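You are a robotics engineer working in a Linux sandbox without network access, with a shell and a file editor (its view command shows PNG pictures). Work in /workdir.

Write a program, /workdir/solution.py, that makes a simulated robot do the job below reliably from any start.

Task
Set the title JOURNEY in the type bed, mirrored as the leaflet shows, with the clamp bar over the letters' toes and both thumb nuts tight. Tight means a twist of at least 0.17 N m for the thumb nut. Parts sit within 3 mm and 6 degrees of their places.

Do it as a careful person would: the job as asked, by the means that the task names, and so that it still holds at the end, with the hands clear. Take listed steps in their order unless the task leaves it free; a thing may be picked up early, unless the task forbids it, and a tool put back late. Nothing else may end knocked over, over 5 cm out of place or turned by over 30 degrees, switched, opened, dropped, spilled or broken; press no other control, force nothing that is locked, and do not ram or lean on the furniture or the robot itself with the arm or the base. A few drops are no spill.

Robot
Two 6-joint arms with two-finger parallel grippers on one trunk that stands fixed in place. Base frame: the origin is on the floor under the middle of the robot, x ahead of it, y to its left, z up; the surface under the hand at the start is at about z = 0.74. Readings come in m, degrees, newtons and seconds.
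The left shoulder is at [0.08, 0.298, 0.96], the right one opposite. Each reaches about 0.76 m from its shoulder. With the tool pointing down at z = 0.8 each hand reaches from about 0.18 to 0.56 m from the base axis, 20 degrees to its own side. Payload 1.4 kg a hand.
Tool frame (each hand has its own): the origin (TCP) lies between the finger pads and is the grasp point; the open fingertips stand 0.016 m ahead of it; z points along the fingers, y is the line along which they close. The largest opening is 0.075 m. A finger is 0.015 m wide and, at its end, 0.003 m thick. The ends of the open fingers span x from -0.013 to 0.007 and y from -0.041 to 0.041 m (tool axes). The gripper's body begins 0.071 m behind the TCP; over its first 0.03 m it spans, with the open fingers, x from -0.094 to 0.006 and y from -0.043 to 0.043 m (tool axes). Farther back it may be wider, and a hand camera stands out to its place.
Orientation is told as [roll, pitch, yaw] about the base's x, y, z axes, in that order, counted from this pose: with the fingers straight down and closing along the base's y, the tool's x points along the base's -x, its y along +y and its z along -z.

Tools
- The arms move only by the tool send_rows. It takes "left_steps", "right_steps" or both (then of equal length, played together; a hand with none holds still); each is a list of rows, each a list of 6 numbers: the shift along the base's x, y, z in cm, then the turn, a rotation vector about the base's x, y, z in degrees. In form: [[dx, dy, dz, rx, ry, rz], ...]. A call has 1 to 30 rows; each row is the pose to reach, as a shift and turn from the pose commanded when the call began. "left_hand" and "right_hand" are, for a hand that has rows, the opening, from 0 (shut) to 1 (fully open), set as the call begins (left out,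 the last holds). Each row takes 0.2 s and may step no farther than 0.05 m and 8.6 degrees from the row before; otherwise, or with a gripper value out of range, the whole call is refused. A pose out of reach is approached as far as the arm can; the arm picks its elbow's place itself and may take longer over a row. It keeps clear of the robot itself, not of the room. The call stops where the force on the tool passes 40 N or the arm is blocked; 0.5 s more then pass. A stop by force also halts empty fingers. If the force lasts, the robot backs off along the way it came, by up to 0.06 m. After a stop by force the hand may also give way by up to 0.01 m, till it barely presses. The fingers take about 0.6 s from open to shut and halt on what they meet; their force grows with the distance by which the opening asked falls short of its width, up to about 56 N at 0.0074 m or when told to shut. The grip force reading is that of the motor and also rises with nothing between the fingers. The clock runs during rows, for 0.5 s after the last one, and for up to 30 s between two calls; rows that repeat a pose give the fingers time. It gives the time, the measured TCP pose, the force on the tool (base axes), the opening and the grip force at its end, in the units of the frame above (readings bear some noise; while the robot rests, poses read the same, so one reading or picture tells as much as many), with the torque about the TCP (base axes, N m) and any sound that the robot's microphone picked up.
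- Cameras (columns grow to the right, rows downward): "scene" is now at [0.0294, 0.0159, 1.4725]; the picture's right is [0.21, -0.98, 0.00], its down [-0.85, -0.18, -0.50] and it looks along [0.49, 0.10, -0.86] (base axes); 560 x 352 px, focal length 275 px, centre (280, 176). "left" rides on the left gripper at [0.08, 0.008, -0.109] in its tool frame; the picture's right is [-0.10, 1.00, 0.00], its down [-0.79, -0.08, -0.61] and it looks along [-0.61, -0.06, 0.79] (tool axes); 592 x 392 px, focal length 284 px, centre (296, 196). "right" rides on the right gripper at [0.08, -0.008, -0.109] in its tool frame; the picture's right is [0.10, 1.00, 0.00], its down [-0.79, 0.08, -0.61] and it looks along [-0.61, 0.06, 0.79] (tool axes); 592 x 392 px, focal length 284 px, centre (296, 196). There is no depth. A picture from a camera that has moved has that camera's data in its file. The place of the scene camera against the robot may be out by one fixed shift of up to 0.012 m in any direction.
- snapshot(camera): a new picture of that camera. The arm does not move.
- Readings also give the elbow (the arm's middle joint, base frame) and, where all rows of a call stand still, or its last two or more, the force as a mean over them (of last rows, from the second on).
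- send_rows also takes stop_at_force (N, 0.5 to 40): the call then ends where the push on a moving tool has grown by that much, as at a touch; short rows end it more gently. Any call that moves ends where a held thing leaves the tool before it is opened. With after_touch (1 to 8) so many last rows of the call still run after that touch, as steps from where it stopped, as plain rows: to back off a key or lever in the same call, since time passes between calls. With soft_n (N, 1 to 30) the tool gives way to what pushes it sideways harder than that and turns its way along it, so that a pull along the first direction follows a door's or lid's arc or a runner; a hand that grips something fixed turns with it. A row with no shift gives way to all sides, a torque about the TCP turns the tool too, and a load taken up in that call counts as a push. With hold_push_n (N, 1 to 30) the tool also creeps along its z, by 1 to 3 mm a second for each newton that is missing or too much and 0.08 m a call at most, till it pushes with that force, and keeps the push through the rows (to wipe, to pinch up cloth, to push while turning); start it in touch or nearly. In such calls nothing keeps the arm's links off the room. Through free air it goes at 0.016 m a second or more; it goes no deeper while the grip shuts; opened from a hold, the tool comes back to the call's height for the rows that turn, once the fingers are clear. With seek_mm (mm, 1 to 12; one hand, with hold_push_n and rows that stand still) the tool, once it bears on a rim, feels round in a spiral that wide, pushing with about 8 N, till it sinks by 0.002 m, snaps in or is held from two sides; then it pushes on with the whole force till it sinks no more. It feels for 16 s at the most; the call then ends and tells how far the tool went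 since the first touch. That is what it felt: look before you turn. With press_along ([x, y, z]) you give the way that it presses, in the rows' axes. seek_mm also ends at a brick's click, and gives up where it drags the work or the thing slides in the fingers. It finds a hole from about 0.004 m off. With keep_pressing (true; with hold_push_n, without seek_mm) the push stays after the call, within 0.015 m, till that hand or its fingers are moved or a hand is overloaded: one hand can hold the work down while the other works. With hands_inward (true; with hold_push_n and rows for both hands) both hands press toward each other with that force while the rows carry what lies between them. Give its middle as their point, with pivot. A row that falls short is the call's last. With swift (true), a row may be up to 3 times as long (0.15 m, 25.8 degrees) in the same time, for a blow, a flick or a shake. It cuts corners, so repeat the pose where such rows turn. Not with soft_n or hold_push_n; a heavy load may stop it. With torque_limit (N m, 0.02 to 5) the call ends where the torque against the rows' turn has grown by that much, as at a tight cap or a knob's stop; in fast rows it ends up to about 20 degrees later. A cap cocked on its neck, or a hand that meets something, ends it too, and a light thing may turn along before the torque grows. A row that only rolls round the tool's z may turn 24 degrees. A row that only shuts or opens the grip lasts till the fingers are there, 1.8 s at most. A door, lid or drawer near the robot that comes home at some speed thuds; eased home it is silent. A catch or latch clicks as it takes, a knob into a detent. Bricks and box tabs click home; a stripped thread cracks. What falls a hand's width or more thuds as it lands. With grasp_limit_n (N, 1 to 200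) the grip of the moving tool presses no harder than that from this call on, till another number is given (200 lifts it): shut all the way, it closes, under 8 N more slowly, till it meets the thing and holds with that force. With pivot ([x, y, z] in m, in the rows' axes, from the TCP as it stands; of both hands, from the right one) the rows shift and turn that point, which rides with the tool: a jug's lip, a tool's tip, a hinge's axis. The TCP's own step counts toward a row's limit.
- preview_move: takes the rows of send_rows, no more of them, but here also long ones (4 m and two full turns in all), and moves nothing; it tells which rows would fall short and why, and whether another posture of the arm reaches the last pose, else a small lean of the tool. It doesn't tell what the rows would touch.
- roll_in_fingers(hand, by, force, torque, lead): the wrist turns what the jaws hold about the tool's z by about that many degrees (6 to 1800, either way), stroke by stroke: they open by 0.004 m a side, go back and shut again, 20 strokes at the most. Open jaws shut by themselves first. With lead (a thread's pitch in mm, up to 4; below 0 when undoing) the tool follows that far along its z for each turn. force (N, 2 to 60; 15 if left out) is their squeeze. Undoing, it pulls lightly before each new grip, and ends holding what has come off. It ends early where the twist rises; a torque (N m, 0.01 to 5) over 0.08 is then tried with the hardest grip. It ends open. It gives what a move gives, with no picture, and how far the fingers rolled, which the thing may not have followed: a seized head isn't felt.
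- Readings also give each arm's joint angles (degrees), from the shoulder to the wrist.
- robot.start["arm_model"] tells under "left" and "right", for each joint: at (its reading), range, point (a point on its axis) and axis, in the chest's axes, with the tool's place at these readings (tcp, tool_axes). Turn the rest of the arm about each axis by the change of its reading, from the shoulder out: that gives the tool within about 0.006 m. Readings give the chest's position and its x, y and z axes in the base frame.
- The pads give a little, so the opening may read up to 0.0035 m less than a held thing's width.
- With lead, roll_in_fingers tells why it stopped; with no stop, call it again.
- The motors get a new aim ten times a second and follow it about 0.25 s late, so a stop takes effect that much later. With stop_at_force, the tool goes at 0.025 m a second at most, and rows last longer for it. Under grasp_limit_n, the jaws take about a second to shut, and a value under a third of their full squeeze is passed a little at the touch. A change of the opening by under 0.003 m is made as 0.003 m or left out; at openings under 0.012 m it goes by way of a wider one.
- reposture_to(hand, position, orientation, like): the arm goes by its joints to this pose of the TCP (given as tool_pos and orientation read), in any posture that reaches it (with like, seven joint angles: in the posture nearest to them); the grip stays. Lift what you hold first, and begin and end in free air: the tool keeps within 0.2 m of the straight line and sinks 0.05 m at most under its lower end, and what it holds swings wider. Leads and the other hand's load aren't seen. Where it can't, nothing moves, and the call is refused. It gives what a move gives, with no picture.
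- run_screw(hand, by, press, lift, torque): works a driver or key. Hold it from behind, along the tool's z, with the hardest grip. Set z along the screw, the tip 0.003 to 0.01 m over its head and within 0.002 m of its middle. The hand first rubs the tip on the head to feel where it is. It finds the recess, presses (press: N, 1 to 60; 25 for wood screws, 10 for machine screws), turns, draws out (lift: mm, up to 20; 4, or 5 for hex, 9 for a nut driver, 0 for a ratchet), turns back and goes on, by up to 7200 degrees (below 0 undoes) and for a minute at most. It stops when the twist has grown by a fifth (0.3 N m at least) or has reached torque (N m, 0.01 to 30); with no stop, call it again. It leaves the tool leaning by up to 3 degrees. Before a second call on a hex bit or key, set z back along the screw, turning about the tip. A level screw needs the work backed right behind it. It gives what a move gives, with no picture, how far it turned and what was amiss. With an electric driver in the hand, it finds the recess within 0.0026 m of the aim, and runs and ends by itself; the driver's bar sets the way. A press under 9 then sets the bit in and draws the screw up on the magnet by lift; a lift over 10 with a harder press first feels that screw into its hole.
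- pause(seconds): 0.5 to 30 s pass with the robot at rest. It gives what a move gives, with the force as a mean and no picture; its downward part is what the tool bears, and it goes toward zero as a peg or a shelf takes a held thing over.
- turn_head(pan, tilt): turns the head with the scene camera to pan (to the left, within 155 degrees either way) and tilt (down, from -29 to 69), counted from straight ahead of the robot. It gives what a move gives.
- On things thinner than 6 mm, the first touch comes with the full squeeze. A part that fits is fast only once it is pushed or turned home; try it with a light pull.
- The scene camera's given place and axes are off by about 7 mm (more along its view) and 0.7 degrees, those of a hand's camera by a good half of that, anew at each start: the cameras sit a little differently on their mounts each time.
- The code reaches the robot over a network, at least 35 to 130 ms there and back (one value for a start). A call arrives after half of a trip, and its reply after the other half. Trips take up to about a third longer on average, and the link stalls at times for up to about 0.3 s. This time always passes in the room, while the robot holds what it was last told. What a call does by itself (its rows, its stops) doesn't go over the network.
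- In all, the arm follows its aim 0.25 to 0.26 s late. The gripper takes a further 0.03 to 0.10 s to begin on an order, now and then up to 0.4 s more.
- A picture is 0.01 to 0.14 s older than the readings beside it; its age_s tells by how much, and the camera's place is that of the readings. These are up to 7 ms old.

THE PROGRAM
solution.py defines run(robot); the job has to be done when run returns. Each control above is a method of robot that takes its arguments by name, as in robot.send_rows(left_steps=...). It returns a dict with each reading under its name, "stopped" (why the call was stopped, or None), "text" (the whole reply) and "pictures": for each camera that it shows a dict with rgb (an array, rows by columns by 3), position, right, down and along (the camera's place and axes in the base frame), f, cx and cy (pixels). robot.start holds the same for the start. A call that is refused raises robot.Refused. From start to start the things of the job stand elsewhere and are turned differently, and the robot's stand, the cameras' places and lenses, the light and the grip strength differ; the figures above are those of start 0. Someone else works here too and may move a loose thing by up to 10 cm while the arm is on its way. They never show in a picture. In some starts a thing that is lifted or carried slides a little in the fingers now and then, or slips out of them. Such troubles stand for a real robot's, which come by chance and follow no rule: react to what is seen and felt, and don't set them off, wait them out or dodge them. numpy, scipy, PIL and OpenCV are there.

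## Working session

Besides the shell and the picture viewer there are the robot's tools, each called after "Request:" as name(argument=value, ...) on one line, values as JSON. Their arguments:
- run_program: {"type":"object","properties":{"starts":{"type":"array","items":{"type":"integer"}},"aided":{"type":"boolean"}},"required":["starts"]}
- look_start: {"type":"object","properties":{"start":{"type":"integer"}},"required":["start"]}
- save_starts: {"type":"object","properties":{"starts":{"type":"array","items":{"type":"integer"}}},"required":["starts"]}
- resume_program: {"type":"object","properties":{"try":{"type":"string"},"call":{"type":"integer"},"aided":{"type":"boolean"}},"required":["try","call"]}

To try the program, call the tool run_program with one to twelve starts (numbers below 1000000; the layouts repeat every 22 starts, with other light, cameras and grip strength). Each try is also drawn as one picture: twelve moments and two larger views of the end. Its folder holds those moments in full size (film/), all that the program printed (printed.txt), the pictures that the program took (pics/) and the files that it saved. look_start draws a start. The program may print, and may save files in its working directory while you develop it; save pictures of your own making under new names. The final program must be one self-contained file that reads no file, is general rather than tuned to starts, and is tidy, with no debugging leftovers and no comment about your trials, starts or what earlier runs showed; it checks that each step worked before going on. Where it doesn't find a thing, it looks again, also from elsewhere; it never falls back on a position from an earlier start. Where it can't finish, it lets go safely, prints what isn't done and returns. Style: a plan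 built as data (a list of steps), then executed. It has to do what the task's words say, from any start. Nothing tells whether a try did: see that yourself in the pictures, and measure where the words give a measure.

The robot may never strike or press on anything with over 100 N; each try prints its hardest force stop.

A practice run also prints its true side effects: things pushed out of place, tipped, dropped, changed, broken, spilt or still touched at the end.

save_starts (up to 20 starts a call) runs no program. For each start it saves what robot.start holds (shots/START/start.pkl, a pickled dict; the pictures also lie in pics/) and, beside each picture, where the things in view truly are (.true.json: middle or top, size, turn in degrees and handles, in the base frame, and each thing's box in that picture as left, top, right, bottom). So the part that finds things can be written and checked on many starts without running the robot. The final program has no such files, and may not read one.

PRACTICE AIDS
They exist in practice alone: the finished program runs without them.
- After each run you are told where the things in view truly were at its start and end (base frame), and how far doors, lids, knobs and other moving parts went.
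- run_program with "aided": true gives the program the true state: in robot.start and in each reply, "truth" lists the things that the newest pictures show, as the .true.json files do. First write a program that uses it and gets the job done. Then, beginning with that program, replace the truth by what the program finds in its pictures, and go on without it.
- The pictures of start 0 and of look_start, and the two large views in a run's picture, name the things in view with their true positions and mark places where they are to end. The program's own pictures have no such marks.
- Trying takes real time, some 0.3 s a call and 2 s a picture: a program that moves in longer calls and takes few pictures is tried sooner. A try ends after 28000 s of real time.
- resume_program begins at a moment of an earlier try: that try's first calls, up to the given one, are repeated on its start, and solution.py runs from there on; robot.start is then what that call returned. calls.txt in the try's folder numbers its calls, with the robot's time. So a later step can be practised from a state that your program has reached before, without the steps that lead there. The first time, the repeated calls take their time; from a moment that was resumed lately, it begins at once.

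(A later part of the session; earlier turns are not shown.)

```bash
cd /workdir && cat src/k_steps.py
```

```text
# ---------------------------------------------------------------- the steps of the job

def get_bearings(bench):
    """Finds the bed and the boards, and learns each arm's errors by looking at the bed from many sides."""
    for arm in bench.arms.values():
        arm.place_camera(bench.robot.start["pictures"][arm.side])
    picture = bench.scene_picture()
    bench.overview = Overview(picture, move())
    if not bench.overview.things or bench.overview.things[0].name != "bed":
        raise Trouble("the type bed is not to be seen")
    bench.bed, sightings = bench.overview.things[0], []
    rough = bench.bed.pose
    for side in SIDES:
        arm, been, seen = bench.use(side), [], 0
        while seen < 6:
            if len(been) - seen > 3:
                raise Trouble(f"the {side} camera doesn't find the type bed")
            tools = np.concatenate([bench.viewpoints(arm, [bench.bed.middle], distance) for distance in (220, 260)])
            joints = inverse(side, tools) * (1, 1, 1, 1, 1, 0.4)
            best = (np.min([length(joints - other) for other in been], 0) if been else
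                    np.abs(tools[:, :3, 1] @ rough[:3, 0]) - tools[:, 2, 2]).argmax()
            been.append(joints[best])
            arm.travel(tools[best], gap=FULL_GAP)
            view = arm.view()
            fit = sight_bed(view, arm.tool, bench.bed.pose, 24 if seen else 60, (0,) if sightings else (0, 180))
            if fit.score > BED_SEEN:
                rough = rough @ rz(180 * (fit.pose[:3, 0] @ rough[:3, 0] < 0))
                seen += 1
                sightings.append(Sighting(arm, view, fit))
                arm.place_camera(view.picture)
                bench.bed.pose, misfits = reconcile(list(bench.arms.values()), sightings, rough)
    if np.sort(misfits)[-3] > 6:
        raise Trouble("the sightings of the type bed don't agree")
    bench.scene_error = bench.bed.pose @ inv(rough)
    bench.overview = Overview(picture, bench.scene_error)
    bench.boards = [thing for thing in bench.overview.things if thing.name in BOARDS]


def take_stock(bench):
    """Looks at everything that lies on either side of the bed."""
    spots = bench.overview.spots
    for side in ("right", "left"):
        bench.survey(bench.use(side), spots[SIDES[side] * (spots[:, 1] - bench.bed.middle[1]) > 0])


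def slot(name):
    """A letter's place in the bed's frame, in the row that runs from right to left."""
    before = sum(WIDTHS[other] for other in TITLE[:TITLE.index(name)])
    return move(sum(map(WIDTHS.get, TITLE)) / 2 - before - WIDTHS[name] / 2, REAR - 1 - HALF_DEPTH, FLOOR)


NUTS = {"first nut": 1, "second nut": -1}
PLACES = {**{name: slot(name) for name in TITLE}, "bar": move(0, STUD_Y, LEDGE_TOP + 0.3),
          **{key: move(end * STUD_X, STUD_Y, LEDGE_TOP + 0.3 + BAR_THICKNESS) for key, end in NUTS.items()}}


def working_strain(bench, shifts):
    """What it costs the arms to set the row and the nuts, and to turn these, with the bed moved by these shifts."""
    def best(side, place, turns, nods=(0, 10, 20, 30)):
        arm = bench.arms[side]
        tools = beds[:, None] @ np.array([place @ rz(turn) @ DOWN @ ry(-nod) @ move(z=-TIP)
                                          for turn in turns for nod in nods])
        return np.minimum((arm.strain(tools) + arm.nearness(tools) + 12 * (1 + tools[..., 2, 2])).min(1), 30)

    beds = np.array([move(*shift) @ bench.bed.pose for shift in shifts])
    total = sum(best("left", PLACES[name] @ move(z=14), (0, 180)) for name in "JRY")
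    for key in NUTS:
        total += best("right", PLACES[key] @ move(z=14), range(0, 360, 30)) / 2
        total += np.min([sum(best(side, PLACES[key] @ move(z=5), (turn, turn + 180), [0]) for turn in (0, 60, 120))
                         for side in SIDES], 0) / 5
    return total


def sweeping_cost(bench, shifts):
    """What it costs to slide the bed by these shifts, for the things that it would push along."""
    ways = shifts[:, None, None] * np.linspace(0, 1, 17)[:, None, None]
    costs = np.zeros(len(shifts))
    for thing in bench.boards + bench.loose:
        outline = at(thing.pose, thing.shape.points[::7]) * (1, 1, 0) + (0, 0, TABLE + FLOOR / 2)
        clear = bench.bed.distance(outline - ways).min(-1)
        pushed = np.maximum.accumulate(clear < np.minimum(clear[:, :1] - 0.5, 6), 1).mean(1) * length(shifts)
        costs += (pushed / 10) ** 2 * (0.3 if thing.name in (*TITLE, "bar", "nut") else 1)
    return costs


def slide_bed(bench, shift):
    """Slides the bed over the table by its rear fence."""
    def costs(arm):
        return (bench.strain(arm, tools, grips.width + OPENING) + grips.cost + arm.strain(move(*shift) @ tools)
                + np.minimum(arm.nearness(move(*shift + 45 * unit(shift)) @ tools), 4)
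                + length(np.cross(unit(shift), tools[:, :3, 3] - bench.bed.middle)[:, 2:]) / 25)

    grips = grips_on("bed")
    tools = bench.bed.pose @ grips.tool
    arm = bench.use(min(SIDES, key=lambda side: costs(bench.arms[side]).min()))
    if np.isinf(costs(arm).min()):
        raise Trouble("neither hand can get a grip on the type bed")
    grip = grips.pick(costs(arm).argmin())
    arm.travel(bench.bed.pose @ grip.tool @ move(z=-STANDOFF), gap=grip.width + OPENING)
    if not bench.see_bed(arm.view(), arm):
        bench.find_bed(arm)
        raise Trouble("the type bed isn't where it was")
    arm.reach(bench.bed.pose @ grip.tool @ move(z=-22), 1.5)
    arm.reach(bench.bed.pose @ grip.tool)
    arm.shut(grip.width, 200)
    bench.bed.pose = level(move(*arm.drag(shift)) @ bench.bed.pose, TABLE)
    arm.let_go()
    bench.find_bed(arm)


def bring_bed_near(bench):
    """Draws the bed to where both arms can work on it."""
    shifts = disc(240, 15)
    for _ in range(8):
        strains = in_batches(functools.partial(working_strain, bench), shifts, 20)
        here = strains[length(shifts).argmin()]
        fair = strains <= here
        costs = (strains[fair] + in_batches(functools.partial(sweeping_cost, bench), shifts[fair], 50)
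                 + length(shifts[fair]) / 100)
        if here < costs.min() + 1.5:
            return
        shift = shifts[fair][costs.argmin()]
        slide_bed(bench, shift * min(1, 110 / length(shift)))


def room_for(bench, name):
    """Between which x a letter's middle can lie, given the fences and the letters already set."""
    def edges(names, side):
        return [bench.parts[other].pose[0, 3] + side * WIDTHS[other] / 2 for other in names if other in bench.parts]

    before, after = TITLE.split(name)
    return (max([-POCKET_END] + edges(after, 1)) + WIDTHS[name] / 2,
            min([POCKET_END] + edges(before, -1)) - WIDTHS[name] / 2)


def see_part(bench, view, key):
    """The pose in the bed's frame that a part shows near where it was thought to be, and how sure that is."""
    part = bench.parts[key]
    others = [thing for other, thing in zip(bench.parts, bench.mounted) if other != key]
    trust = belief(3, (3, 3, 1.5)) if key in WIDTHS else belief(3, (0.7, 0.7, 4))
    shifts = disc(4, 1) if key in WIDTHS else disc(1, 1, range(-8, 5))
    fit = view.behind(others + [bench.bed]).search(part.shape, [bench.bed.pose @ part.pose], shifts, trust, 1,
                                                   (2, 2, 1.5, 1, 1))[0]
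    ink = view.ink_match(part.shape.marks[0], fit.pose) - 0.25 if key in WIDTHS else 0
    return inv(bench.bed.pose) @ fit.pose, fit.score + 0.5 * ink


def sits(bench, view, key):
    """Whether a part shows in its place, or for a nut on its way down there; if so, its pose is brought up to date."""
    seen, score = see_part(bench, view, key)
    if key in WIDTHS:
        miss = apart(seen @ move(z=FACE), PLACES[key] @ move(z=FACE))
        fine = length(miss[:3]) < 7 and (np.abs(miss[3:]) < (4, 3, 5)).all()
        seated = level(seen @ move(z=FACE), FLOOR)
    else:
        miss = apart(seen, PLACES[key])
        fine = tilt(seen) < 5 and length(miss[3:5]) < 3 and miss[5] < (4.5 if key == "bar" else 10.5)
        seated = move(z=miss[5]) @ PLACES[key]
    if fine and score > 0.62:
        bench.parts[key].pose = seated
    return fine and score > 0.62


def inspect(bench, arm, keys, from_here=True):
    """Makes sure that these parts sit in their places; those that no picture shows so count as loose, unless held."""
    def views():
        if from_here and bench.see_bed(view := arm.view(), arm):
            yield view
        yield from bench.views_of_bed(arm, np.mean([PLACES[key][:3, 3] for key in keys], 0), 190)

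    doubts = 0
    for view in itertools.islice(views(), 3):
        keys = [key for key in keys if not sits(bench, view, key)]
        doubts += 1
        if not keys:
            return
    if not doubts:
        raise Trouble("the type bed is not to be seen")
    for key in set(keys) - bench.held_fast:
        bench.dismount(key)
    raise Trouble(f"not in place: {', '.join(keys)}")


def leave(bench, arm, key, frame):
    """Lets go of the held part, which is to be at this pose in the bed's frame, and checks that it is."""
    bench.parts[key] = Thing(arm.load.name, frame)
    arm.ease(2)
    arm.let_go()
    inspect(bench, arm, [key])


def check_bed(bench):
    """Looks over what has been set, and clears the bed of anything that is out of place."""
    def strays():
        return [thing for thing in bench.loose if bench.on_bed(thing.middle) and thing.score > 0.65]

    if keys := [key for key in bench.parts if key not in bench.held_fast]:
        inspect(bench, bench.use("right"), keys, from_here=False)
    if "bar" in bench.parts and not all(name in bench.parts for name in TITLE):
        bench.dismount("bar")
    if spots := [place for place in [thing.middle for thing in bench.loose] + bench.lost if bench.on_bed(place)]:
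        bench.survey(bench.use("right"), np.array(spots) * (1, 1, 0) + (0, 0, TABLE + 25), thorough=True)
    for _ in range(8):
        if not strays():
            return
        clear_away(bench, max(strays(), key=lambda thing: thing.middle[2]))
    raise Trouble("the bed couldn't be cleared")


def set_letter(bench, name, toward):
    """Lowers a letter onto the ledge, slides it back and down into the bed, and snugs it toward one end of the row."""
    arm, goal = fetch(bench, name, [PLACES[name]])
    low, high = room_for(bench, name)
    margin = min(7, (high - low) / 2)
    entry = move((high - margin if toward > 0 else low + margin) - goal[0, 3], -3, BODY) @ goal
    feel_in(bench, arm, entry, np.outer(np.arange(-3, 3.1, 1.5), (1, 0, 0)),
            lambda: held_at(bench, arm)[2, 3] < entry[2, 3] - 5)
    work(bench, arm, [(0, 0, FLOOR + 3 - held_at(bench, arm)[2, 3])])
    for _ in range(2):
        arm.ease(2.5)
        back = goal[1, 3] + 12 - held_at(bench, arm)[1, 3]
        work(bench, arm, [(0, back, 0), (0, back - 3, -9)])
        _, behind, above = (held_at(bench, arm) - goal)[:3, 3]
        if behind > 6 or above < 6:
            break
    if not -1.5 < behind < 6 or above > 7.5:
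        raise Trouble(f"the {name} doesn't go down into the bed")
    arm.ease(0.5)
    for beyond in (9, 3):
        short = max(0, toward * (goal - held_at(bench, arm))[0, 3])
        work(bench, arm, [(toward * (short + beyond), 1, 0)])
    work(bench, arm, [(0, 2, -4)])
    leave(bench, arm, name, move(held_at(bench, arm)[0, 3] - goal[0, 3], 0.5) @ goal)


def over_studs(frame):
    return move(z=STUD_TOP - frame[2, 3]) @ frame


def lay_bar(bench):
    """Feels with the bar's holes for the studs and rocks it down onto the toes."""
    def goes_down():
        before, height = np.inf, held_at(bench, arm)[2, 3]
        while LEDGE_TOP + 2 < height < before - 1:
            arm.ease(3)
            work(bench, arm, [(0, 10, 0), (0, -10, 0), (0, 0, -7)])
            before, height = height, held_at(bench, arm)[2, 3]
        return height < LEDGE_TOP + 5

    arm, goal = fetch(bench, "bar", [over_studs(PLACES["bar"]) @ rz(turn) for turn in (0, 180)])
    feel_in(bench, arm, goal, disc(2.2, 1.5), goes_down)
    leave(bench, arm, "bar", PLACES["bar"])


def put_nut(bench, key):
    """Sets a nut, hub down, on the plain tip of its stud."""
    arm, goal = fetch(bench, "nut", [over_studs(PLACES[key]) @ rz(turn) for turn in range(0, 360, 15)])
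    feel_in(bench, arm, goal, disc(2.8, 1.4), lambda: caught(arm))
    leave(bench, arm, key, move(z=5) @ PLACES[key])
    bench.held_fast |= {*TITLE, "bar"}


def sweep_round(bench, arm, key):
    """The longest clockwise sweep of a hand round a nut, as poses in the bed's frame, and how good it is."""
    sweep = np.array([PLACES[key] @ move(z=9 + TIP) @ rz(-turn) @ DOWN for turn in np.arange(0, 720, 7.5)])
    tools = bench.bed.pose @ sweep
    runs, _ = ndimage.label((arm.slack(tools) > 4) & (arm.ahead_of_body(tools) > 3))
    longest = runs == 1 + np.bincount(runs, minlength=2)[1:].argmax()
    return sweep[longest], (1 / (2 + arm.strain(tools) + arm.nearness(tools)))[longest].sum()


def twist_home(arm, tool):
    """Turns a nut in small steps with the hardest grip; tells whether it holds against more than the twist asked."""
    arm.follow([tool @ rz(-5)])
    arm.reach(tool @ rz(-5))
    friction = max(0, np.mean([arm.twist(2.5) for _ in range(2)]))
    arm.shut(2 * NUT_RADIUS, 200)
    torques = [arm.twist(2.5) - friction]
    while len(torques) < 14 and min(torques[-2:]) < 1.9 * TIGHT:
        torques.append(arm.twist(2.5) - friction)
    arm.ease()
    arm.loosen(2 * NUT_RADIUS)
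    return np.sort(torques)[-3:].mean() > 1.4 * TIGHT


def tighten(bench, key):
    """Spins a nut down stroke by stroke till it stops the hand, then twists it tight."""
    def is_down():
        return bench.parts[key].pose[2, 3] < PLACES[key][2, 3] + 4

    arm = bench.use(max(SIDES, key=lambda side: sweep_round(bench, bench.arms[side], key)[1]))
    sweep, _ = sweep_round(bench, arm, key)
    if len(sweep) < 8:
        raise Trouble(f"neither hand has room to turn the {key}")
    arm.travel(bench.bed.pose @ sweep[0] @ move(z=-STANDOFF), gap=2 * NUT_RADIUS + OPENING)
    inspect(bench, arm, [key])
    tools, middle, stopped = bench.bed.pose @ sweep, len(sweep) // 2 - 2, is_down()
    arm.travel(tools[0] @ move(z=-20))
    arm.reach(tools[0])
    for _ in range(480 // len(tools)):
        if not stopped:
            arm.shut(2 * NUT_RADIUS)
            stopped = not arm.follow(move(z=-2) @ tools, torque_limit=0.12)
            arm.loosen(2 * NUT_RADIUS)
        if stopped and twist_home(arm, tools[middle]):
            break
        arm.follow(tools[middle::-1] if stopped else tools[::-1])
        stopped = False
    else:
        raise Trouble(f"the {key} doesn't come tight")
    arm.back_off()
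    bench.held_fast.add(key)
    for from_here in (True, False):
        inspect(bench, arm, [key], from_here)
        if is_down():
            return
    raise Trouble(f"the {key} is stuck before it is down on the bar")


def check_whole(bench):
    inspect(bench, bench.use("right"), list(bench.parts), from_here=False)


def clear_hands(bench):
    bench.use(None)


class Step(typing.NamedTuple):
    aim: str
    action: typing.Callable
    details: tuple = ()
    part: str = None        # what the step adds to the bed; it is due again if that is later found out of place


PLAN = [
    Step("find the type bed", get_bearings),
    Step("find the parts", take_stock),
    Step("draw the bed within reach", bring_bed_near),
    Step("have the bed in order", check_bed),
    *(Step(f"set the {name}", set_letter, (name, toward), name)
      for name, toward in zip("JOURYEN", (1, 1, 1, 1, -1, -1, 1))),
    Step("check the row", check_bed),
    Step("lay the clamp bar", lay_bar, (), "bar"),
    Step("check the row under the bar", check_bed),
    *(step for key in NUTS for step in (Step(f"put on the {key}", put_nut, (key,), key),
                                        Step(f"tighten the {key}", tighten, (key,), key))),
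    Step("check the whole", check_whole),
    Step("take the hands away", clear_hands),
]
ATTEMPTS = 7


def run(robot):
    bench, finished, failures = Bench(robot), set(), collections.Counter()
    while due := [step for step in PLAN if step not in finished]:
        step = due[0]
        if failures[step] == ATTEMPTS:
            print("Not done:", "; ".join(step.aim for step in due))
            return
        try:
            step.action(bench, *step.details)
            finished.add(step)
        except (Trouble, robot.Refused, ValueError) as trouble:
            print(f"Trying to {step.aim}: {trouble}.")
            failures[step] += 1
            recover(bench)
            finished = {step for step in finished if step.action != check_bed}
        finished = {step for step in finished if step.part in (None, *bench.parts)}
    print("Done.")
```

```bash
cd /workdir && cat src/a_geometry.py src/d_arm.py; cat /tmp/c.py; cat dev/st.py
```

```text
"""Sets the title JOURNEY in the type bed, lays the clamp bar over the toes and tightens both thumb nuts.

Lengths are in mm, angles in degrees, poses are 4 x 4 matrices in the base frame. Things are found by fitting
edge models of them to the pictures; the job itself is the list PLAN at the end of the file.
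"""
import collections
import copy
import functools
import itertools
import math
import typing

import cv2
import numpy as np
from scipy import ndimage, optimize, spatial
from scipy.spatial.transform import Rotation

TITLE = "JOURNEY"
TIGHT = 0.17                    # N m
TABLE = 740.0
TRAVEL_HEIGHT = TABLE + 58      # nothing on the hand or in it travels lower than this
SIDES = {"left": 1, "right": -1}


class Trouble(Exception):
    """An attempt at a step went wrong; the step may be tried again."""


# ---------------------------------------------------------------- poses

def move(x=0.0, y=0.0, z=0.0):
    return np.array([[1.0, 0, 0, x], [0, 1, 0, y], [0, 0, 1, z], [0, 0, 0, 1]])


def rx(angle):
    c, s = math.cos(math.radians(angle)), math.sin(math.radians(angle))
    return np.array([[1, 0, 0, 0], [0, c, -s, 0], [0, s, c, 0], [0, 0, 0, 1]])


def ry(angle):
    c, s = math.cos(math.radians(angle)), math.sin(math.radians(angle))
    return np.array([[c, 0, s, 0], [0, 1, 0, 0], [-s, 0, c, 0], [0, 0, 0, 1]])


def rz(angle):
    c, s = math.cos(math.radians(angle)), math.sin(math.radians(angle))
    return np.array([[c, -s, 0, 0], [s, c, 0, 0], [0, 0, 1, 0], [0, 0, 0, 1]])


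def pose(rotation, place=(0, 0, 0)):
    result = move(*place)
    result[:3, :3] = rotation[:3, :3]
    return result


def inv(frame):
    return pose(frame[:3, :3].T, -frame[:3, 3] @ frame[:3, :3])


def at(frame, points):
    return np.asarray(points, float) @ frame[:3, :3].T + frame[:3, 3]


def at_each(frames, points):
    return points @ frames[..., :3, :3].swapaxes(-1, -2) + frames[..., None, :3, 3]


def nudge(frame, change):
    """Turns a pose about its own origin by change[:3] and shifts it by change[3:], both in base axes."""
    return pose(cv2.Rodrigues(np.radians(change[:3]))[0] @ frame[:3, :3], frame[:3, 3] + change[3:])


def apart(a, b):
    """The change that nudges b into a."""
    return np.r_[Rotation.from_matrix(a[:3, :3] @ b[:3, :3].T).as_rotvec(degrees=True), a[:3, 3] - b[:3, 3]]


def between(a, b, step, turn=8.0):
    """Poses along the straight way from a to b, each no more than this step and turn from the last."""
    change = apart(b, a)
    count = max(1, math.ceil(max(length(change[:3]) / turn, length(change[3:]) / step)))
    return [nudge(a, change * (i + 1) / count) for i in range(count)]


def length(vectors):
    return np.linalg.norm(vectors, axis=-1)


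def unit(vectors):
    vectors = np.asarray(vectors, float)
    return vectors / np.maximum(length(vectors), 1e-12)[..., None]


def angle_between(a, b):
    return np.degrees(np.arccos(np.clip(unit(a) @ unit(b), -1, 1)))


def tilt(frame):
    return math.degrees(math.acos(max(-1.0, min(1.0, frame[2, 2]))))


def heading(frame):
    return math.degrees(math.atan2(frame[1, 0], frame[0, 0]))


def level(frame, height):
    """The same pose, lying flat at this height."""
    return move(*frame[:2, 3], height) @ rz(heading(frame))


def lean(toward, angle):
    return rz(toward) @ ry(angle) @ rz(-toward)


def belief(degrees, millimetres):
    """The information matrix of a pose that is known this well."""
    return np.diag(np.r_[np.broadcast_to(degrees, 3), np.broadcast_to(millimetres, 3)] ** -2.0)


def in_batches(function, items, size):
    """The function of an array, worked out bit by bit to spare memory."""
    return np.concatenate([function(batch) for batch in np.array_split(items, 1 + len(items) // size)])


def disc(radius, step, heights=(0,)):
    ticks = np.arange(-(radius // step), radius // step + 1) * step
    points = np.stack(np.meshgrid(ticks, ticks, heights, indexing="ij"), -1).reshape(-1, 3)
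    return points[length(points[:, :2]) <= radius * 1.05]


# ---------------------------------------------------------------- the arms' joints

DOWN = np.diag([-1.0, 1, -1, 1])
JOINT_LOW = np.array([-145.0, -85, 28, -86, 5, -116])       # a little inside the joints' ranges
JOINT_HIGH = np.array([170.0, 115, 152, 86, 175, 116])
JOINT_PLAY = np.array([1.5, 1.5, 8, 1.5, 1.5, 1.5])         # how far past these an aim may still lie


def forward(side, q):
    s = SIDES[side]
    return (move(60, 300 * s, 960) @ rz(-s * q[0]) @ move(20) @ ry(q[1]) @ move(z=264) @ ry(q[2] - 90)
            @ move(245, 0, 60) @ ry(q[3] - 90) @ move(z=-74) @ rx(s * (q[4] - 90)) @ rz(s * q[5])
            @ move(-44, 0, -166.3) @ DOWN)


def inverse(side, tools, straightest=0.0):
    """Joint angles for one tool pose or many; beyond the reach the arm points there, its elbow at its straightest."""
    s = SIDES[side]
    x, y, z = np.moveaxis(tools[..., :3, :] @ (-44, 0, -166.3, 1) - (60, 300 * s, 960), -1, 0)
    azimuth = np.arctan2(y, x)
    hand = np.moveaxis(tools @ DOWN, (-2, -1), (0, 1))
    ahead = np.cos(azimuth) * hand[0] + np.sin(azimuth) * hand[1]
    across = np.cos(azimuth) * hand[1] - np.sin(azimuth) * hand[0]
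    pitch = np.arctan2(ahead[2], hand[2, 2])
    out, up = np.hypot(x, y) - 20 + 74 * np.sin(pitch), z + 74 * np.cos(pitch)
    upper, fore, crook = 264.0, math.hypot(245, 60), math.atan2(60, 245)
    bend = np.arccos(np.clip((out ** 2 + up ** 2 - upper ** 2 - fore ** 2) / (2 * upper * fore), -1, 1))
    bend = np.maximum(bend, math.radians(straightest) - crook)
    shoulder = np.arctan2(out, up) - np.arctan2(fore * np.sin(bend), upper + fore * np.cos(bend))
    elbow = bend + crook
    return np.degrees(np.stack([-s * azimuth, shoulder, elbow, pitch + np.pi - shoulder - elbow,
                                np.pi / 2 - s * np.arcsin(np.clip(across[2], -1, 1)),
                                s * np.arctan2(across[0], across[1])], -1))

# ---------------------------------------------------------------- an arm

GRIP_FORCE = 25
OPENING = 11.0          # how much wider than a thing the fingers open
STANDOFF = 45.0         # from this far back the hand's camera has a thing in full view
GAZE = np.array([-math.sin(math.radians(20)), 0, math.cos(math.radians(20))])   # a ray well clear of the fingers


def squeeze(room, ample):
    """What it costs to have only so much room: nothing where it is ample, inf where there is none."""
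    return np.where(room > 0, 3.5 * np.maximum(0, 1 - room / ample) ** 2, np.inf)


class Arm:
    """Takes and gives true poses; read and aim are what the motors read and were last told."""

    def __init__(self, robot, side):
        self.robot, self.side = robot, side
        self.set_errors(np.zeros(9))
        self.mount, self.mount_score = MOUNTS[side], 0.6
        self.load = None
        self.barred = []        # poses that the arm was kept from
        self.take(robot.start)
        self.aim = self.read

    def take(self, reply):
        turn = Rotation.from_euler("xyz", reply[f"{self.side}_orientation"], degrees=True).as_matrix()
        self.read = pose(turn, 1000 * np.array(reply[f"{self.side}_tool_pos"])) @ DOWN
        self.gap = 1000 * reply[f"{self.side}_finger_gap"]
        self.reply = reply

    def set_errors(self, errors):
        """Six joint zeros and a shift; beyond that the readings are taken to be right in place at the home pose."""
        home = move(380, 255 * SIDES[self.side], 1025) @ DOWN
        self.zero = errors[:6]
        self.offset = move(*(home - forward(self.side, inverse(self.side, home) + self.zero))[:3, 3] + errors[6:])

    def true(self, read):
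        return self.offset @ forward(self.side, inverse(self.side, read) + self.zero)

    def told_joints(self, tools):
        return inverse(self.side, inv(self.offset) @ tools) - self.zero

    def told(self, tool):
        return forward(self.side, self.told_joints(tool))

    @property
    def tool(self):
        return self.true(self.read)

    @property
    def lag(self):
        return apart(self.aim, self.read)[3:]

    def slack(self, tools):
        """By how many degrees the tightest joint is inside its range at these poses, in truth and by its reading."""
        joints = np.array([inverse(self.side, tools), self.told_joints(tools)])
        return np.minimum(joints - JOINT_LOW, JOINT_HIGH - joints).min((0, -1))

    def ahead_of_body(self, tools):
        """How far the hand at these poses is ahead of the robot's base, over which the hand's camera can pass."""
        near = move(240, 100 * SIDES[self.side], 780) @ DOWN
        points = hand_points(np.array([tools, self.told(near) @ inv(near) @ tools]))
        over = np.maximum(points[..., 2] - 820, 0) * np.where(HAND[:, 0] > 50, 2, 0.5)
        return (points[..., 0] + over).min((0, -1)) - 180

    def strain(self, tools):
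        """What it costs to work at these poses: little near the vertical with room to spare, inf out of reach."""
        slack = self.slack(np.array([tools, move(z=STANDOFF) @ tools, tools @ move(z=-STANDOFF)])).min(0)
        costs = squeeze(slack, 20) + np.interp(-tools[..., 2, 2], (0.3, 0.55, 1), (15, 1.35, 0), left=np.inf)
        for tool in self.barred:
            costs += 5 * (np.abs(tools - tool)[..., :3, :] < (0.3, 0.3, 0.2, 60)).all((-2, -1))
        return costs

    def nearness(self, tools):
        """What it costs to work this near to the robot's body."""
        return squeeze(np.minimum(self.ahead_of_body(tools), self.ahead_of_body(tools @ move(z=-STANDOFF))), 15)

    def outward(self, place):
        return math.degrees(math.atan2(place[1] - 300 * SIDES[self.side], place[0] - 60))

    def in_range(self, aim):
        low, high = JOINT_LOW - JOINT_PLAY, JOINT_HIGH + JOINT_PLAY
        return forward(self.side, np.clip(inverse(self.side, aim, low[2]), low, high))

    def rows(self, aims):
        return {f"{self.side}_steps": [[*change[3:] / 10, *change[:3]]
                                       for change in (apart(aim, self.aim) for aim in aims)]}

    def send(self, aims, gap=None, give=28, **options):
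        """Plays the aims as rows; the hand may end as far as give from the last. False if a torque limit ends them."""
        if gap is not None:
            options[f"{self.side}_hand"], self.load = min(1.0, gap / FULL_GAP), None
        aims = [self.aim] + [self.in_range(aim) for aim in aims]
        aims = [row for pair in zip(aims, aims[1:]) for row in between(*pair, 45, 8.4)]
        while aims:
            count = 30 if all(length(apart(aim, self.aim)[:3]) < 90 for aim in aims[:30]) else 15
            part, aims = aims[:count], aims[count:]
            self.take(self.robot.send_rows(**self.rows(part), **options))
            self.aim, stop = part[-1], self.reply["stopped"]
            if stop or f"{self.side} hand out of reach" in self.reply["text"]:
                self.aim, stop = self.read, stop or "out of reach"
            elif length(self.lag) > give:
                stop = "it fell short"
            if stop and "torque grew" in stop:
                return False
            if stop:
                self.barred.append(self.true(part[-1]))
                raise Trouble(f"the {self.side} arm was held up ({stop})")
        return True

    def follow(self, tools, step=40, **options):
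        aims = [self.aim]
        for tool in tools:
            aims += between(aims[-1], self.told(tool), step)
        return self.send(aims[1:] + aims[-1:], **options)

    def raised(self, tool, ahead=-np.inf, arch=0.0):
        """The same pose, moved up and ahead as far as the hand and its load need to travel."""
        heights = hand_points(tool)[:, 2]
        if self.load:
            heights = np.r_[heights, at(tool @ self.load.pose, self.load.shape.corners)[:, 2]]
        lifts = [move(z=max(0, TRAVEL_HEIGHT + extra - heights.min())) for extra in (arch, arch / 2, 0)]
        tool = next((lift for lift in lifts if self.slack(lift @ tool) > 0), lifts[-1]) @ tool
        return move(max(0, ahead - self.ahead_of_body(tool))) @ tool

    def travel(self, goal, **options):
        """Goes by the joints in a low arch, starting and stopping gently, and keeps clear of the robot's body."""
        ends = [self.raised(tool) for tool in (self.true(self.aim), goal)]
        first, last = (inverse(self.side, tool) for tool in ends)
        fronts = [min(25, self.ahead_of_body(tool)) for tool in ends]
        trial = [forward(self.side, q) for q in np.linspace(first, last, 9)]
        steps = 8 * np.array([apart(a, b) for a, b in zip(trial, trial[1:])])
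        count = 3 + int(max(length(steps[:, :3]).max() / 7, length(steps[:, 3:]).max() / (24 if self.load else 32),
                            np.abs(last - first)[:3].max() / 5))
        paces = np.minimum(np.arange(count + 1), np.arange(count + 1, 0, -1)).clip(0, 3)
        arch = min(25, length(ends[0][:3, 3] - ends[1][:3, 3]) / 6)
        self.follow([self.raised(forward(self.side, first + share * (last - first)), np.interp(share, (0, 1), fronts),
                                 arch * min(1, 6 * share, 6 - 6 * share))
                     for share in paces.cumsum() / paces.sum()], **options)
        if length(apart(self.told(goal), self.aim)[3:]) > 1:
            self.follow([goal], 15)

    def shift(self, change, step=6, **options):
        aims = between(self.aim, nudge(self.aim, change), step)
        self.send(aims + aims[-1:], **options)

    def reach(self, goal, within=1.0):
        """Goes straight to a pose nearby, aiming past it by as much as the soft joints lag; tells if it got near."""
        for _ in range(5):
            miss = apart(self.told(goal), self.read)
            if length(miss[3:] * (1, 1, 0.7)) < within and length(miss[:3]) < within:
                break
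            self.shift(miss * (1 if length(miss[3:]) > 5 else 0.7))
            if length(self.lag) > 11:
                self.ease()
                break
        return length(apart(self.told(goal), self.read)[3:]) < 8

    def touch_down(self, press=1):
        """Lowers the hand till it, or what it holds, rests on something."""
        free = self.lag[2]
        while self.lag[2] > free - 6 and self.tool[2, 3] > TABLE:
            self.shift(np.r_[0, 0, 0, 0, 0, -7], 4)
        self.ease(press)

    def dab(self, aim, lift):
        """Lifts the hand and lowers it to this aim, always from one side, so that the joints' friction repeats."""
        above = move(z=lift) @ aim
        aside = move(*at(rz(self.outward(aim[:3, 3])), (0, 7, 0))) @ above
        lifted = move(z=above[2, 3] - self.aim[2, 3]) @ self.aim
        self.send([lifted, aside, above, above] + between(above, aim, 4) + [aim])

    def ease(self, press=0.0):
        """Aims the hand at where it is, or just below, so that it won't spring away when it lets go."""
        self.send(between(self.aim, move(z=-press) @ self.read, 15), give=np.inf)

    def drag(self, shift):
        """Slides what the fingers hold over the table, easing it up the more it sticks; gives how far it came."""
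        start, way = self.read, unit(shift)
        for _ in range(14 + int(length(shift) / 10)):
            done = (self.read - start)[:3, 3] @ way
            ahead = way * min(done + 20, length(shift) + 3) + (0, 0, 2 + max(0, length(self.lag) - 40) / 15)
            change = 0.8 * apart(move(*ahead) @ start, self.read)
            aim = nudge(self.aim, change)
            if (done > length(shift) - 5 or length(apart(aim, self.read)[3:]) > 130
                    or self.slack(self.true(aim)) < 0 or self.ahead_of_body(self.true(aim)) < -5):
                break
            self.shift(change, give=np.inf)
        self.ease(self.read[2, 3] - start[2, 3] + 1)
        return (self.read - start)[:3, 3]

    def rest(self):
        self.take(self.robot.pause(seconds=0.5))

    def shut(self, width, force=GRIP_FORCE):
        self.send([self.aim] * 3, gap=0, grasp_limit_n=force)
        if not width - 4.5 < self.gap < width + 3.5:
            raise Trouble(f"the {self.side} fingers shut to {self.gap:.0f} mm on something {width:.0f} mm wide")

    def loosen(self, width=0):
        self.send([self.aim] * 3, gap=max(self.gap, width) + OPENING)

    def back_off(self):
        self.follow([self.tool @ move(z=-STANDOFF)], 15)

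    def let_go(self):
        self.loosen()
        self.back_off()

    def twist(self, angle):
        """Turns the hand a little about its fingers' length; gives the torque against that turn, in N m."""
        self.send([self.aim @ rz(angle)] * 3)
        return -self.read[:3, 2] @ self.reply[f"{self.side}_torque"]

    def view(self):
        """A picture from the hand's camera, with the gripper masked out."""
        tool = self.tool
        view = View(self.robot.snapshot(camera=self.side)["pictures"][self.side], tool @ self.mount)
        for sign, heights in itertools.product((-1, 1), ((TIP, -12), (-12, -57))):
            view.cover(at(tool, finger_corners(self.gap, sign, heights)))
        view.cover(at(tool, list(itertools.product((-90, 7), (-62, 62), (-58, -72)))))
        return view

    def place_camera(self, picture):
        """Learns from the fully open fingers in a picture where the camera sits on the hand."""
        view, fingers = View(picture, MOUNTS[self.side]), fingers_shape()
        guess, _ = view.scan(fingers, move(), disc(12, 1.5, np.arange(-16.5, 17, 1.5)), 60)
        fit = view.fit(fingers, guess, belief(0.25, 5), expected=move())
        if fit.score > self.mount_score:
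            self.mount, self.mount_score = inv(fit.pose) @ MOUNTS[self.side], fit.score

    def viewpoints(self, target, distance):
        """Poses in reach from which the camera has the target at this distance, above the fingers."""
        back = move(*-self.mount[:3, 3] - distance * GAZE)
        tools = [move(*target) @ lean(self.outward(target), -away) @ rz(turn) @ DOWN @ ry(nod) @ back
                 for away in (0, 15, 30, -15) for nod in (0, 20) for turn in range(0, 360, 20)]
        tools = np.array(tools)
        clear = (hand_points(tools)[..., 2].min(1) > TRAVEL_HEIGHT) & (self.ahead_of_body(tools) > 20)
        return tools[clear & (self.slack(tools) > 5)]

    def park(self):
        sign = SIDES[self.side]
        spot = move(220, 530 * sign, 950) @ rz(50 * sign) @ DOWN
        if length(apart(self.read, spot)[3:]) > 60:
            self.travel(self.true(spot))

import sys; sys.path.insert(0,'/workdir/dev')
from st import *
b=bench_at('039_start131',9,1); arm=b.arms['left']
t=b.known('E')[0]; print(t.name,r1(t.middle))
goal=[PLACES['E']]
g=grips_on(t.name); tools=b.bed.pose@np.array(goal)[:,None]@g.tool
o,s=(b.strain(arm,tools,g.width+k,t) for k in (OPENING,-3)); c=((o+np.minimum(s,o+20))/2+unfitness('E',inv(b.bed.pose)@tools)).min(0)
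f,grip,drop=plan_grip(b,arm,t,c); tool=f@grip.tool
print(r1(grip.tool[:3,3]),'clear',b.clearance(hand_points(tool[None],np.array([37.])),t))
for k in (1,-1):
    p=at(inv(tool),at(b.bed.pose,(k*STUD_X,STUD_Y,STUD_TOP))); print('stud in tool frame',r1(p),finger_section(p[2]))
import sys,pickle,glob; sys.path.insert(0,'/workdir/dev')
from vw import *
import sol
def from_plain(o):
    if isinstance(o,tuple) and len(o)==3 and isinstance(o[0],str) and o[0]=='OBJ':
        x=object.__new__(getattr(sol,o[1])); x.barred=[]; x.offset=np.eye(4); vars(x).update(from_plain(o[2])); return x
    if isinstance(o,list): return [from_plain(x) for x in o]
    if isinstance(o,dict): return {k:from_plain(v) for k,v in o.items()}
    return o
def bench_at(run,step,k=0):
    f=sorted(glob.glob(f'/workdir/runs/{run}/step{step:02d}_*.pkl'),key=lambda f:int(f.split('call')[1][:-4]))[k]
    return from_plain(pickle.load(open(f,'rb')))
```

```bash
cd /workdir && cat dev/hooks.py | head -150; grep -n "wide" runs/039_start139/trace.txt | cut -c1-260 | head -60
```

```text
import sys,pickle,time,traceback,os,builtins
np.set_printoptions(suppress=True,linewidth=200)
RESUME=None; STEPS=None
class Spy:
    def __init__(s,robot,n=0): s._r=robot; s.start=robot.start; s.Refused=robot.Refused; s.n=n; s.f=open('trace.txt','w'); s.truth=None
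    def note(s,*a): builtins.print('   #',*a,file=s.f,flush=True)
    def __getattr__(s,name):
        fn=getattr(s._r,name)
        def call(**kw):
            short=' '.join(f'{len(v)}r{np.round(v[-1],2).tolist()}' if k.endswith('steps') else f'{k}={round(v,3) if isinstance(v,float) else v}' for k,v in kw.items())
            try: r=fn(**kw)
            except Exception as e:
                builtins.print('EXC',name,short,e,file=s.f,flush=True); raise
            s.n+=1
            if name=='snapshot': s.truth=r.get('truth')
            side=kw.get('hand') or ('left' if 'left_steps' in kw else 'right')
            head=' | '.join(l for l in r.get('text','').split('\n') if l and not l.startswith(('left_','right_','time_s','chest','head pan','left joints','right joints')))[:420] if name!='snapshot' else ''
            builtins.print(s.n,name,short,*[r.get(side+k) for k in ('_tool_pos','_contact_force','_finger_gap') if side+k in r and name!='snapshot'],head,file=s.f,flush=True)
            return r
        return call
def print(*a):
    builtins.print(*a,f'[{SPY.n}]'); SPY.note('PRINT',*a)
def r1(x): return np.round(x,1).tolist()
def overlay(view,things,tag):
    s=2; im=cv2.resize((255*(np.asarray(view.picture['rgb'])/255.)**.8).astype(np.uint8),None,fx=s,fy=s,interpolation=cv2.INTER_CUBIC)
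    for t in things:
        P,_=view.behind([o for o in things if o is not t]).edges_of(t.shape,t.pose)
        for u in view.pixels(P): cv2.circle(im,tuple(np.clip(np.round((u+.5)*s-.5),-9,2000).astype(int).tolist()),0,(0,255,0),-1)
        u=np.clip(view.pixels(t.middle),-999,999)
        if t.score: cv2.putText(im,t.name.replace('letter ','').replace(' wide','')+' %.2f'%t.score,(int(u[0]*s)-20,int(u[1]*s-20*s)),0,0.5,(255,0,255),1)
    pickle.dump(dict(n=SPY.n,tag=tag,pic={**view.picture,'rgb':cv2.imencode('.png',np.asarray(view.picture['rgb']))[1]},cam=view.camera,free=np.packbits(view.free),things=[(t.name,t.pose,t.score) for t in things],truth=SPY.truth),open('views.pkl','ab'))
    cv2.putText(im,f'{SPY.n} {tag}',(5,25),0,.8,(255,255,0),2); cv2.imwrite(f'dbg_{SPY.n:04d}.jpg',im[...,::-1])
def true_near(p,kind=''):
    T=[t for t in SPY.truth or [] if kind in t['name']]
    if not T: return None
    return min(T,key=lambda t:length(np.array(t['centre'])*1000-p))
def wrap(owner,name,after):
    f=getattr(owner,name) if not isinstance(owner,dict) else owner[name]
    def g(*a,**k):
        r=f(*a,**k); after(r,*a,**k); return r
    if isinstance(owner,dict): owner[name]=g
    else: setattr(owner,name,g)
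_search=View.search
def search(self,*a,**k):
    r=_search(self,*a,**k); View.last=r[0]; return r
View.search=search
def scene(b,arm): return b.flat+b.mounted+b.loose+([Thing(arm.load.name,arm.tool@arm.load.pose)] if arm.load else [])
def a_look(view,b,arm,focus=None,thorough=False):
    overlay(view,scene(b,arm),'look'); SPY.note('look',' '.join(f"{t.name.replace('letter ','').replace(' wide','')}:{t.score:.2f}@{t.middle.round().astype(int).tolist()}/{tilt(t.pose):.0f}" for t in b.loose if view.has(t.middle,5) or (focus and same_place(t,focus))))
wrap(Bench,'look',a_look)
def a_bed(ok,b,view,arm,*a):
    overlay(view,scene(b,arm),'bed'); t=true_near(b.bed.middle,'bed')
    SPY.note('bed',ok,round(View.last.score,2),r1(b.bed.pose[:3,3]),round(heading(b.bed.pose),2),round(tilt(b.bed.pose),2),(t['centre'],t['yaw']) if t else '',
      ('load in bed',r1(apart(inv(b.bed.pose)@arm.tool@arm.load.pose,move()))) if arm.load else '')
wrap(Bench,'see_bed',a_bed)
_see_load=Bench.see_load
def see_load(b,view,arm):
    old=arm.load.pose
    try: _see_load(b,view,arm)
    finally:
        overlay(view,scene(b,arm),'load'); m=at(arm.tool@arm.load.pose,arm.load.shape.middle); t=true_near(m)
        c=move(*arm.load.shape.middle)
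        SPY.note('load',arm.load.name,round(View.last.score,2),'change',r1(apart(arm.load.pose@c,old@c)),'gap',round(arm.gap,1),'z',round(m[2],1),t['centre'] if t else '')
Bench.see_load=see_load
wrap(globals(),'plan_grip',lambda r,b,arm,t,c: SPY.note('plan',t.name,'NONE') if r is None else SPY.note('plan',t.name,r1(t.middle),'w',r[1].width,'tilt',round(180-tilt(r[0]@r[1].tool)),'grip',r1(r[1].tool[:3,3]),r1(r[1].tool[:3,2]),'drop',None if r[2] is None else r1(r[2][:3,3])))
wrap(globals(),'see_part',lambda r,b,view,key: (overlay(view,b.flat+[Thing(b.parts[key].name,b.bed.pose@r[0],r[1])],'part'),SPY.note('part',key,r1(apart(r[0]@move(z=FACE*(key in WIDTHS)),PLACES[key]@move(z=FACE*(key in WIDTHS)))),round(r[1],2))))
wrap(Arm,'reach',lambda r,arm,goal,*a,**k: SPY.note('reach miss',r1(apart(arm.tool,goal)),'lag',r1(apart(arm.aim,arm.read))))
wrap(globals(),'work',lambda r,b,arm,*a: SPY.note('held',r1(apart(held_at(b,arm),rz(180*round(heading(held_at(b,arm))/180)))),'lag',r1(apart(arm.aim,arm.read))))
def save(b,i):
    keep=b.robot; b.robot=None
    for a in b.arms.values(): a.robot=None; a.reply={k:v for k,v in a.reply.items() if k!='pictures'}
    pickle.dump(to_plain(b),open(f'step{i:02d}_call{SPY.n}.pkl','wb'))
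    b.robot=keep
    for a in b.arms.values(): a.robot=keep
def to_plain(o):
    if isinstance(o,(Bench,Arm,Thing,Overview)): return ('OBJ',type(o).__name__,{k:to_plain(v) for k,v in vars(o).items() if k!='view'})
    if isinstance(o,list): return [to_plain(x) for x in o]
    if isinstance(o,dict): return {k:to_plain(v) for k,v in o.items()}
    return o
def from_plain(o):
    if isinstance(o,tuple) and len(o)==3 and isinstance(o[0],str) and o[0]=='OBJ':
        x=object.__new__(globals()[o[1]]); vars(x).update(dict(barred=[]) if o[1]=="Arm" else dict(held_fast=set()) if o[1]=="Bench" else {}); vars(x).update(from_plain(o[2])); return x
    if isinstance(o,list): return [from_plain(x) for x in o]
    if isinstance(o,dict): return {k:from_plain(v) for k,v in o.items()}
    return o
wrap(globals(),'caught',lambda r,*a: SPY.note('caught',r))
_run=run; _Bench=Bench
wrap(Arm,'twist',lambda r,arm,a: SPY.note('twist',round(r,2),'lag',r1(apart(arm.aim,arm.read)[:3]),'gap',round(arm.gap,1)))
RECHECK=False
class Traced:
    def __init__(s,orig,fn): s.orig,s.fn=orig,fn
    def __call__(s,*a): return s.fn(*a)
    def __eq__(s,o): return o is s.orig or o is s
    def __hash__(s): return id(s)
def run(robot):
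    global SPY,PLAN,Bench
    first=0
    if RESUME:
        first,n=int(os.path.basename(RESUME)[4:6]),int(RESUME.split('call')[1][:-4]); SPY=Spy(robot,n)
        b=from_plain(pickle.load(open(RESUME,'rb'))); b.robot=SPY
        for a in b.arms.values(): a.robot=SPY
    else: SPY=Spy(robot); b=Bench(SPY)
    def traced(i,step):
        def action(bench,*a):
            global Bench,BENCH
            BENCH=b; Bench=_Bench; save(b,i); SPY.note('STEP',i,step.aim); step.action(bench,*a)
        return step._replace(action=Traced(step.action,action))
    PLAN=[traced(i,s) for i,s in enumerate(PLAN) if (i>=first or s.action is check_bed and i==3 and RECHECK) and (STEPS is None or i in STEPS)]
    Bench=lambda r:b
    t0=time.time()
    try: _run(SPY)
    except Exception: print(traceback.format_exc()[-900:])
    Bench=_Bench; save(b,99)
    builtins.print('end; wall',round(time.time()-t0),'cpu',round(time.process_time()))
wrap(Arm,'dab',lambda r,arm,*a: SPY.note('dab',r1(held_at(BENCH,arm)[:3,3])))
wrap(globals(),'reconcile',lambda r,arms,s,rough: SPY.note('calib',round(View.last.score,2),'q',r1(inverse(s[-1].arm.side,s[-1].read)),'aim',r1(inverse(s[-1].arm.side,s[-1].arm.aim)),'misfit',r1(r[1]),'zero',r1(s[-1].arm.zero),r1(s[-1].arm.offset[:3,3]),'torque',s[-1].arm.reply[s[-1].arm.side+'_torque']))
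322:   # plan letter 16 wide [538.5, 83.2, 750.5] w 32.0 tilt 30 grip [-11.9, -3.0, 1.2] [0.9, 0.0, 0.5] drop [310.0, 186.2, 752.7]
346:   # plan letter 22 wide [538.0, 79.4, 750.9] w 32.0 tilt 20 grip [-12.3, -3.0, 3.3] [0.9, 0.0, 0.3] drop [309.7, 186.0, 751.0]
353:   # plan letter 16 wide [539.9, 78.0, 751.4] w 32.0 tilt 30 grip [-11.9, -3.0, 1.2] [0.9, 0.0, 0.5] drop [310.0, 186.2, 752.7]
377:   # plan letter 22 wide [537.7, 79.7, 751.1] w 32.0 tilt 10 grip [-15.3, -3.0, 4.9] [1.0, -0.0, 0.2] drop [305.0, 156.5, 751.0]
382:   # plan letter 18 wide [538.5, 79.4, 752.2] w 32.0 tilt 20 grip [-12.3, -3.0, 3.3] [0.9, 0.0, 0.3] drop [309.7, 186.0, 749.0]
388:   # plan letter 16 wide [540.0, 78.3, 751.4] w 32.0 tilt 30 grip [-11.9, -3.0, 1.2] [0.9, 0.0, 0.5] drop [310.0, 186.2, 752.7]
412:   # plan letter 22 wide [538.2, 79.3, 751.0] w 32.0 tilt 10 grip [-15.3, -3.0, 4.9] [1.0, -0.0, 0.2] drop [317.0, 180.5, 751.0]
417:   # plan letter 18 wide [538.5, 79.8, 751.7] w 32.0 tilt 30 grip [-14.5, -3.0, -0.3] [0.9, -0.0, 0.5] drop [317.0, 180.8, 753.7]
422:   # plan letter 24 wide [539.6, 82.3, 752.0] w 20.5 tilt 20 grip [-16.9, -6.2, 10.3] [0.9, 0.3, -0.0] drop [322.9, 203.5, 754.8]
428:   # plan letter 18 wide [537.6, 81.7, 753.8] w 20.5 tilt 40 grip [-13.8, -11.6, 10.3] [0.8, 0.6, -0.0] drop [312.4, 200.6, 754.8]
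441:   # load letter 18 wide 0.76 change [-0.1, -2.4, -0.0, -0.4, 1.1, 2.3] gap 22.3 z 783.9 [0.539, 0.08, 0.781]
468:   # plan letter 18 wide [320.0, 192.0, 757.7] w 18.0 tilt 30 grip [-0.0, -10.4, 16.2] [0.0, 0.9, -0.5] drop [320.0, 191.9, 743.1]
474:   # plan letter 20 wide [322.1, 197.1, 756.5] w 20.0 tilt 30 grip [-0.0, -10.4, 16.2] [0.0, 0.9, -0.5] drop [320.0, 191.9, 743.1]
489:   # load letter 20 wide 0.79 change [0.0, 0.5, -0.0, 1.7, -0.7, -4.7] gap 19.1 z 796.8 [0.326, 0.197, 0.79]
500:   # plan letter 20 wide [320.0, 192.0, 755.0] w 20.0 tilt 0 grip [-0.0, -3.0, 22.2] [0.0, 0.0, -1.0] drop [320.0, 189.0, 740.0]
```

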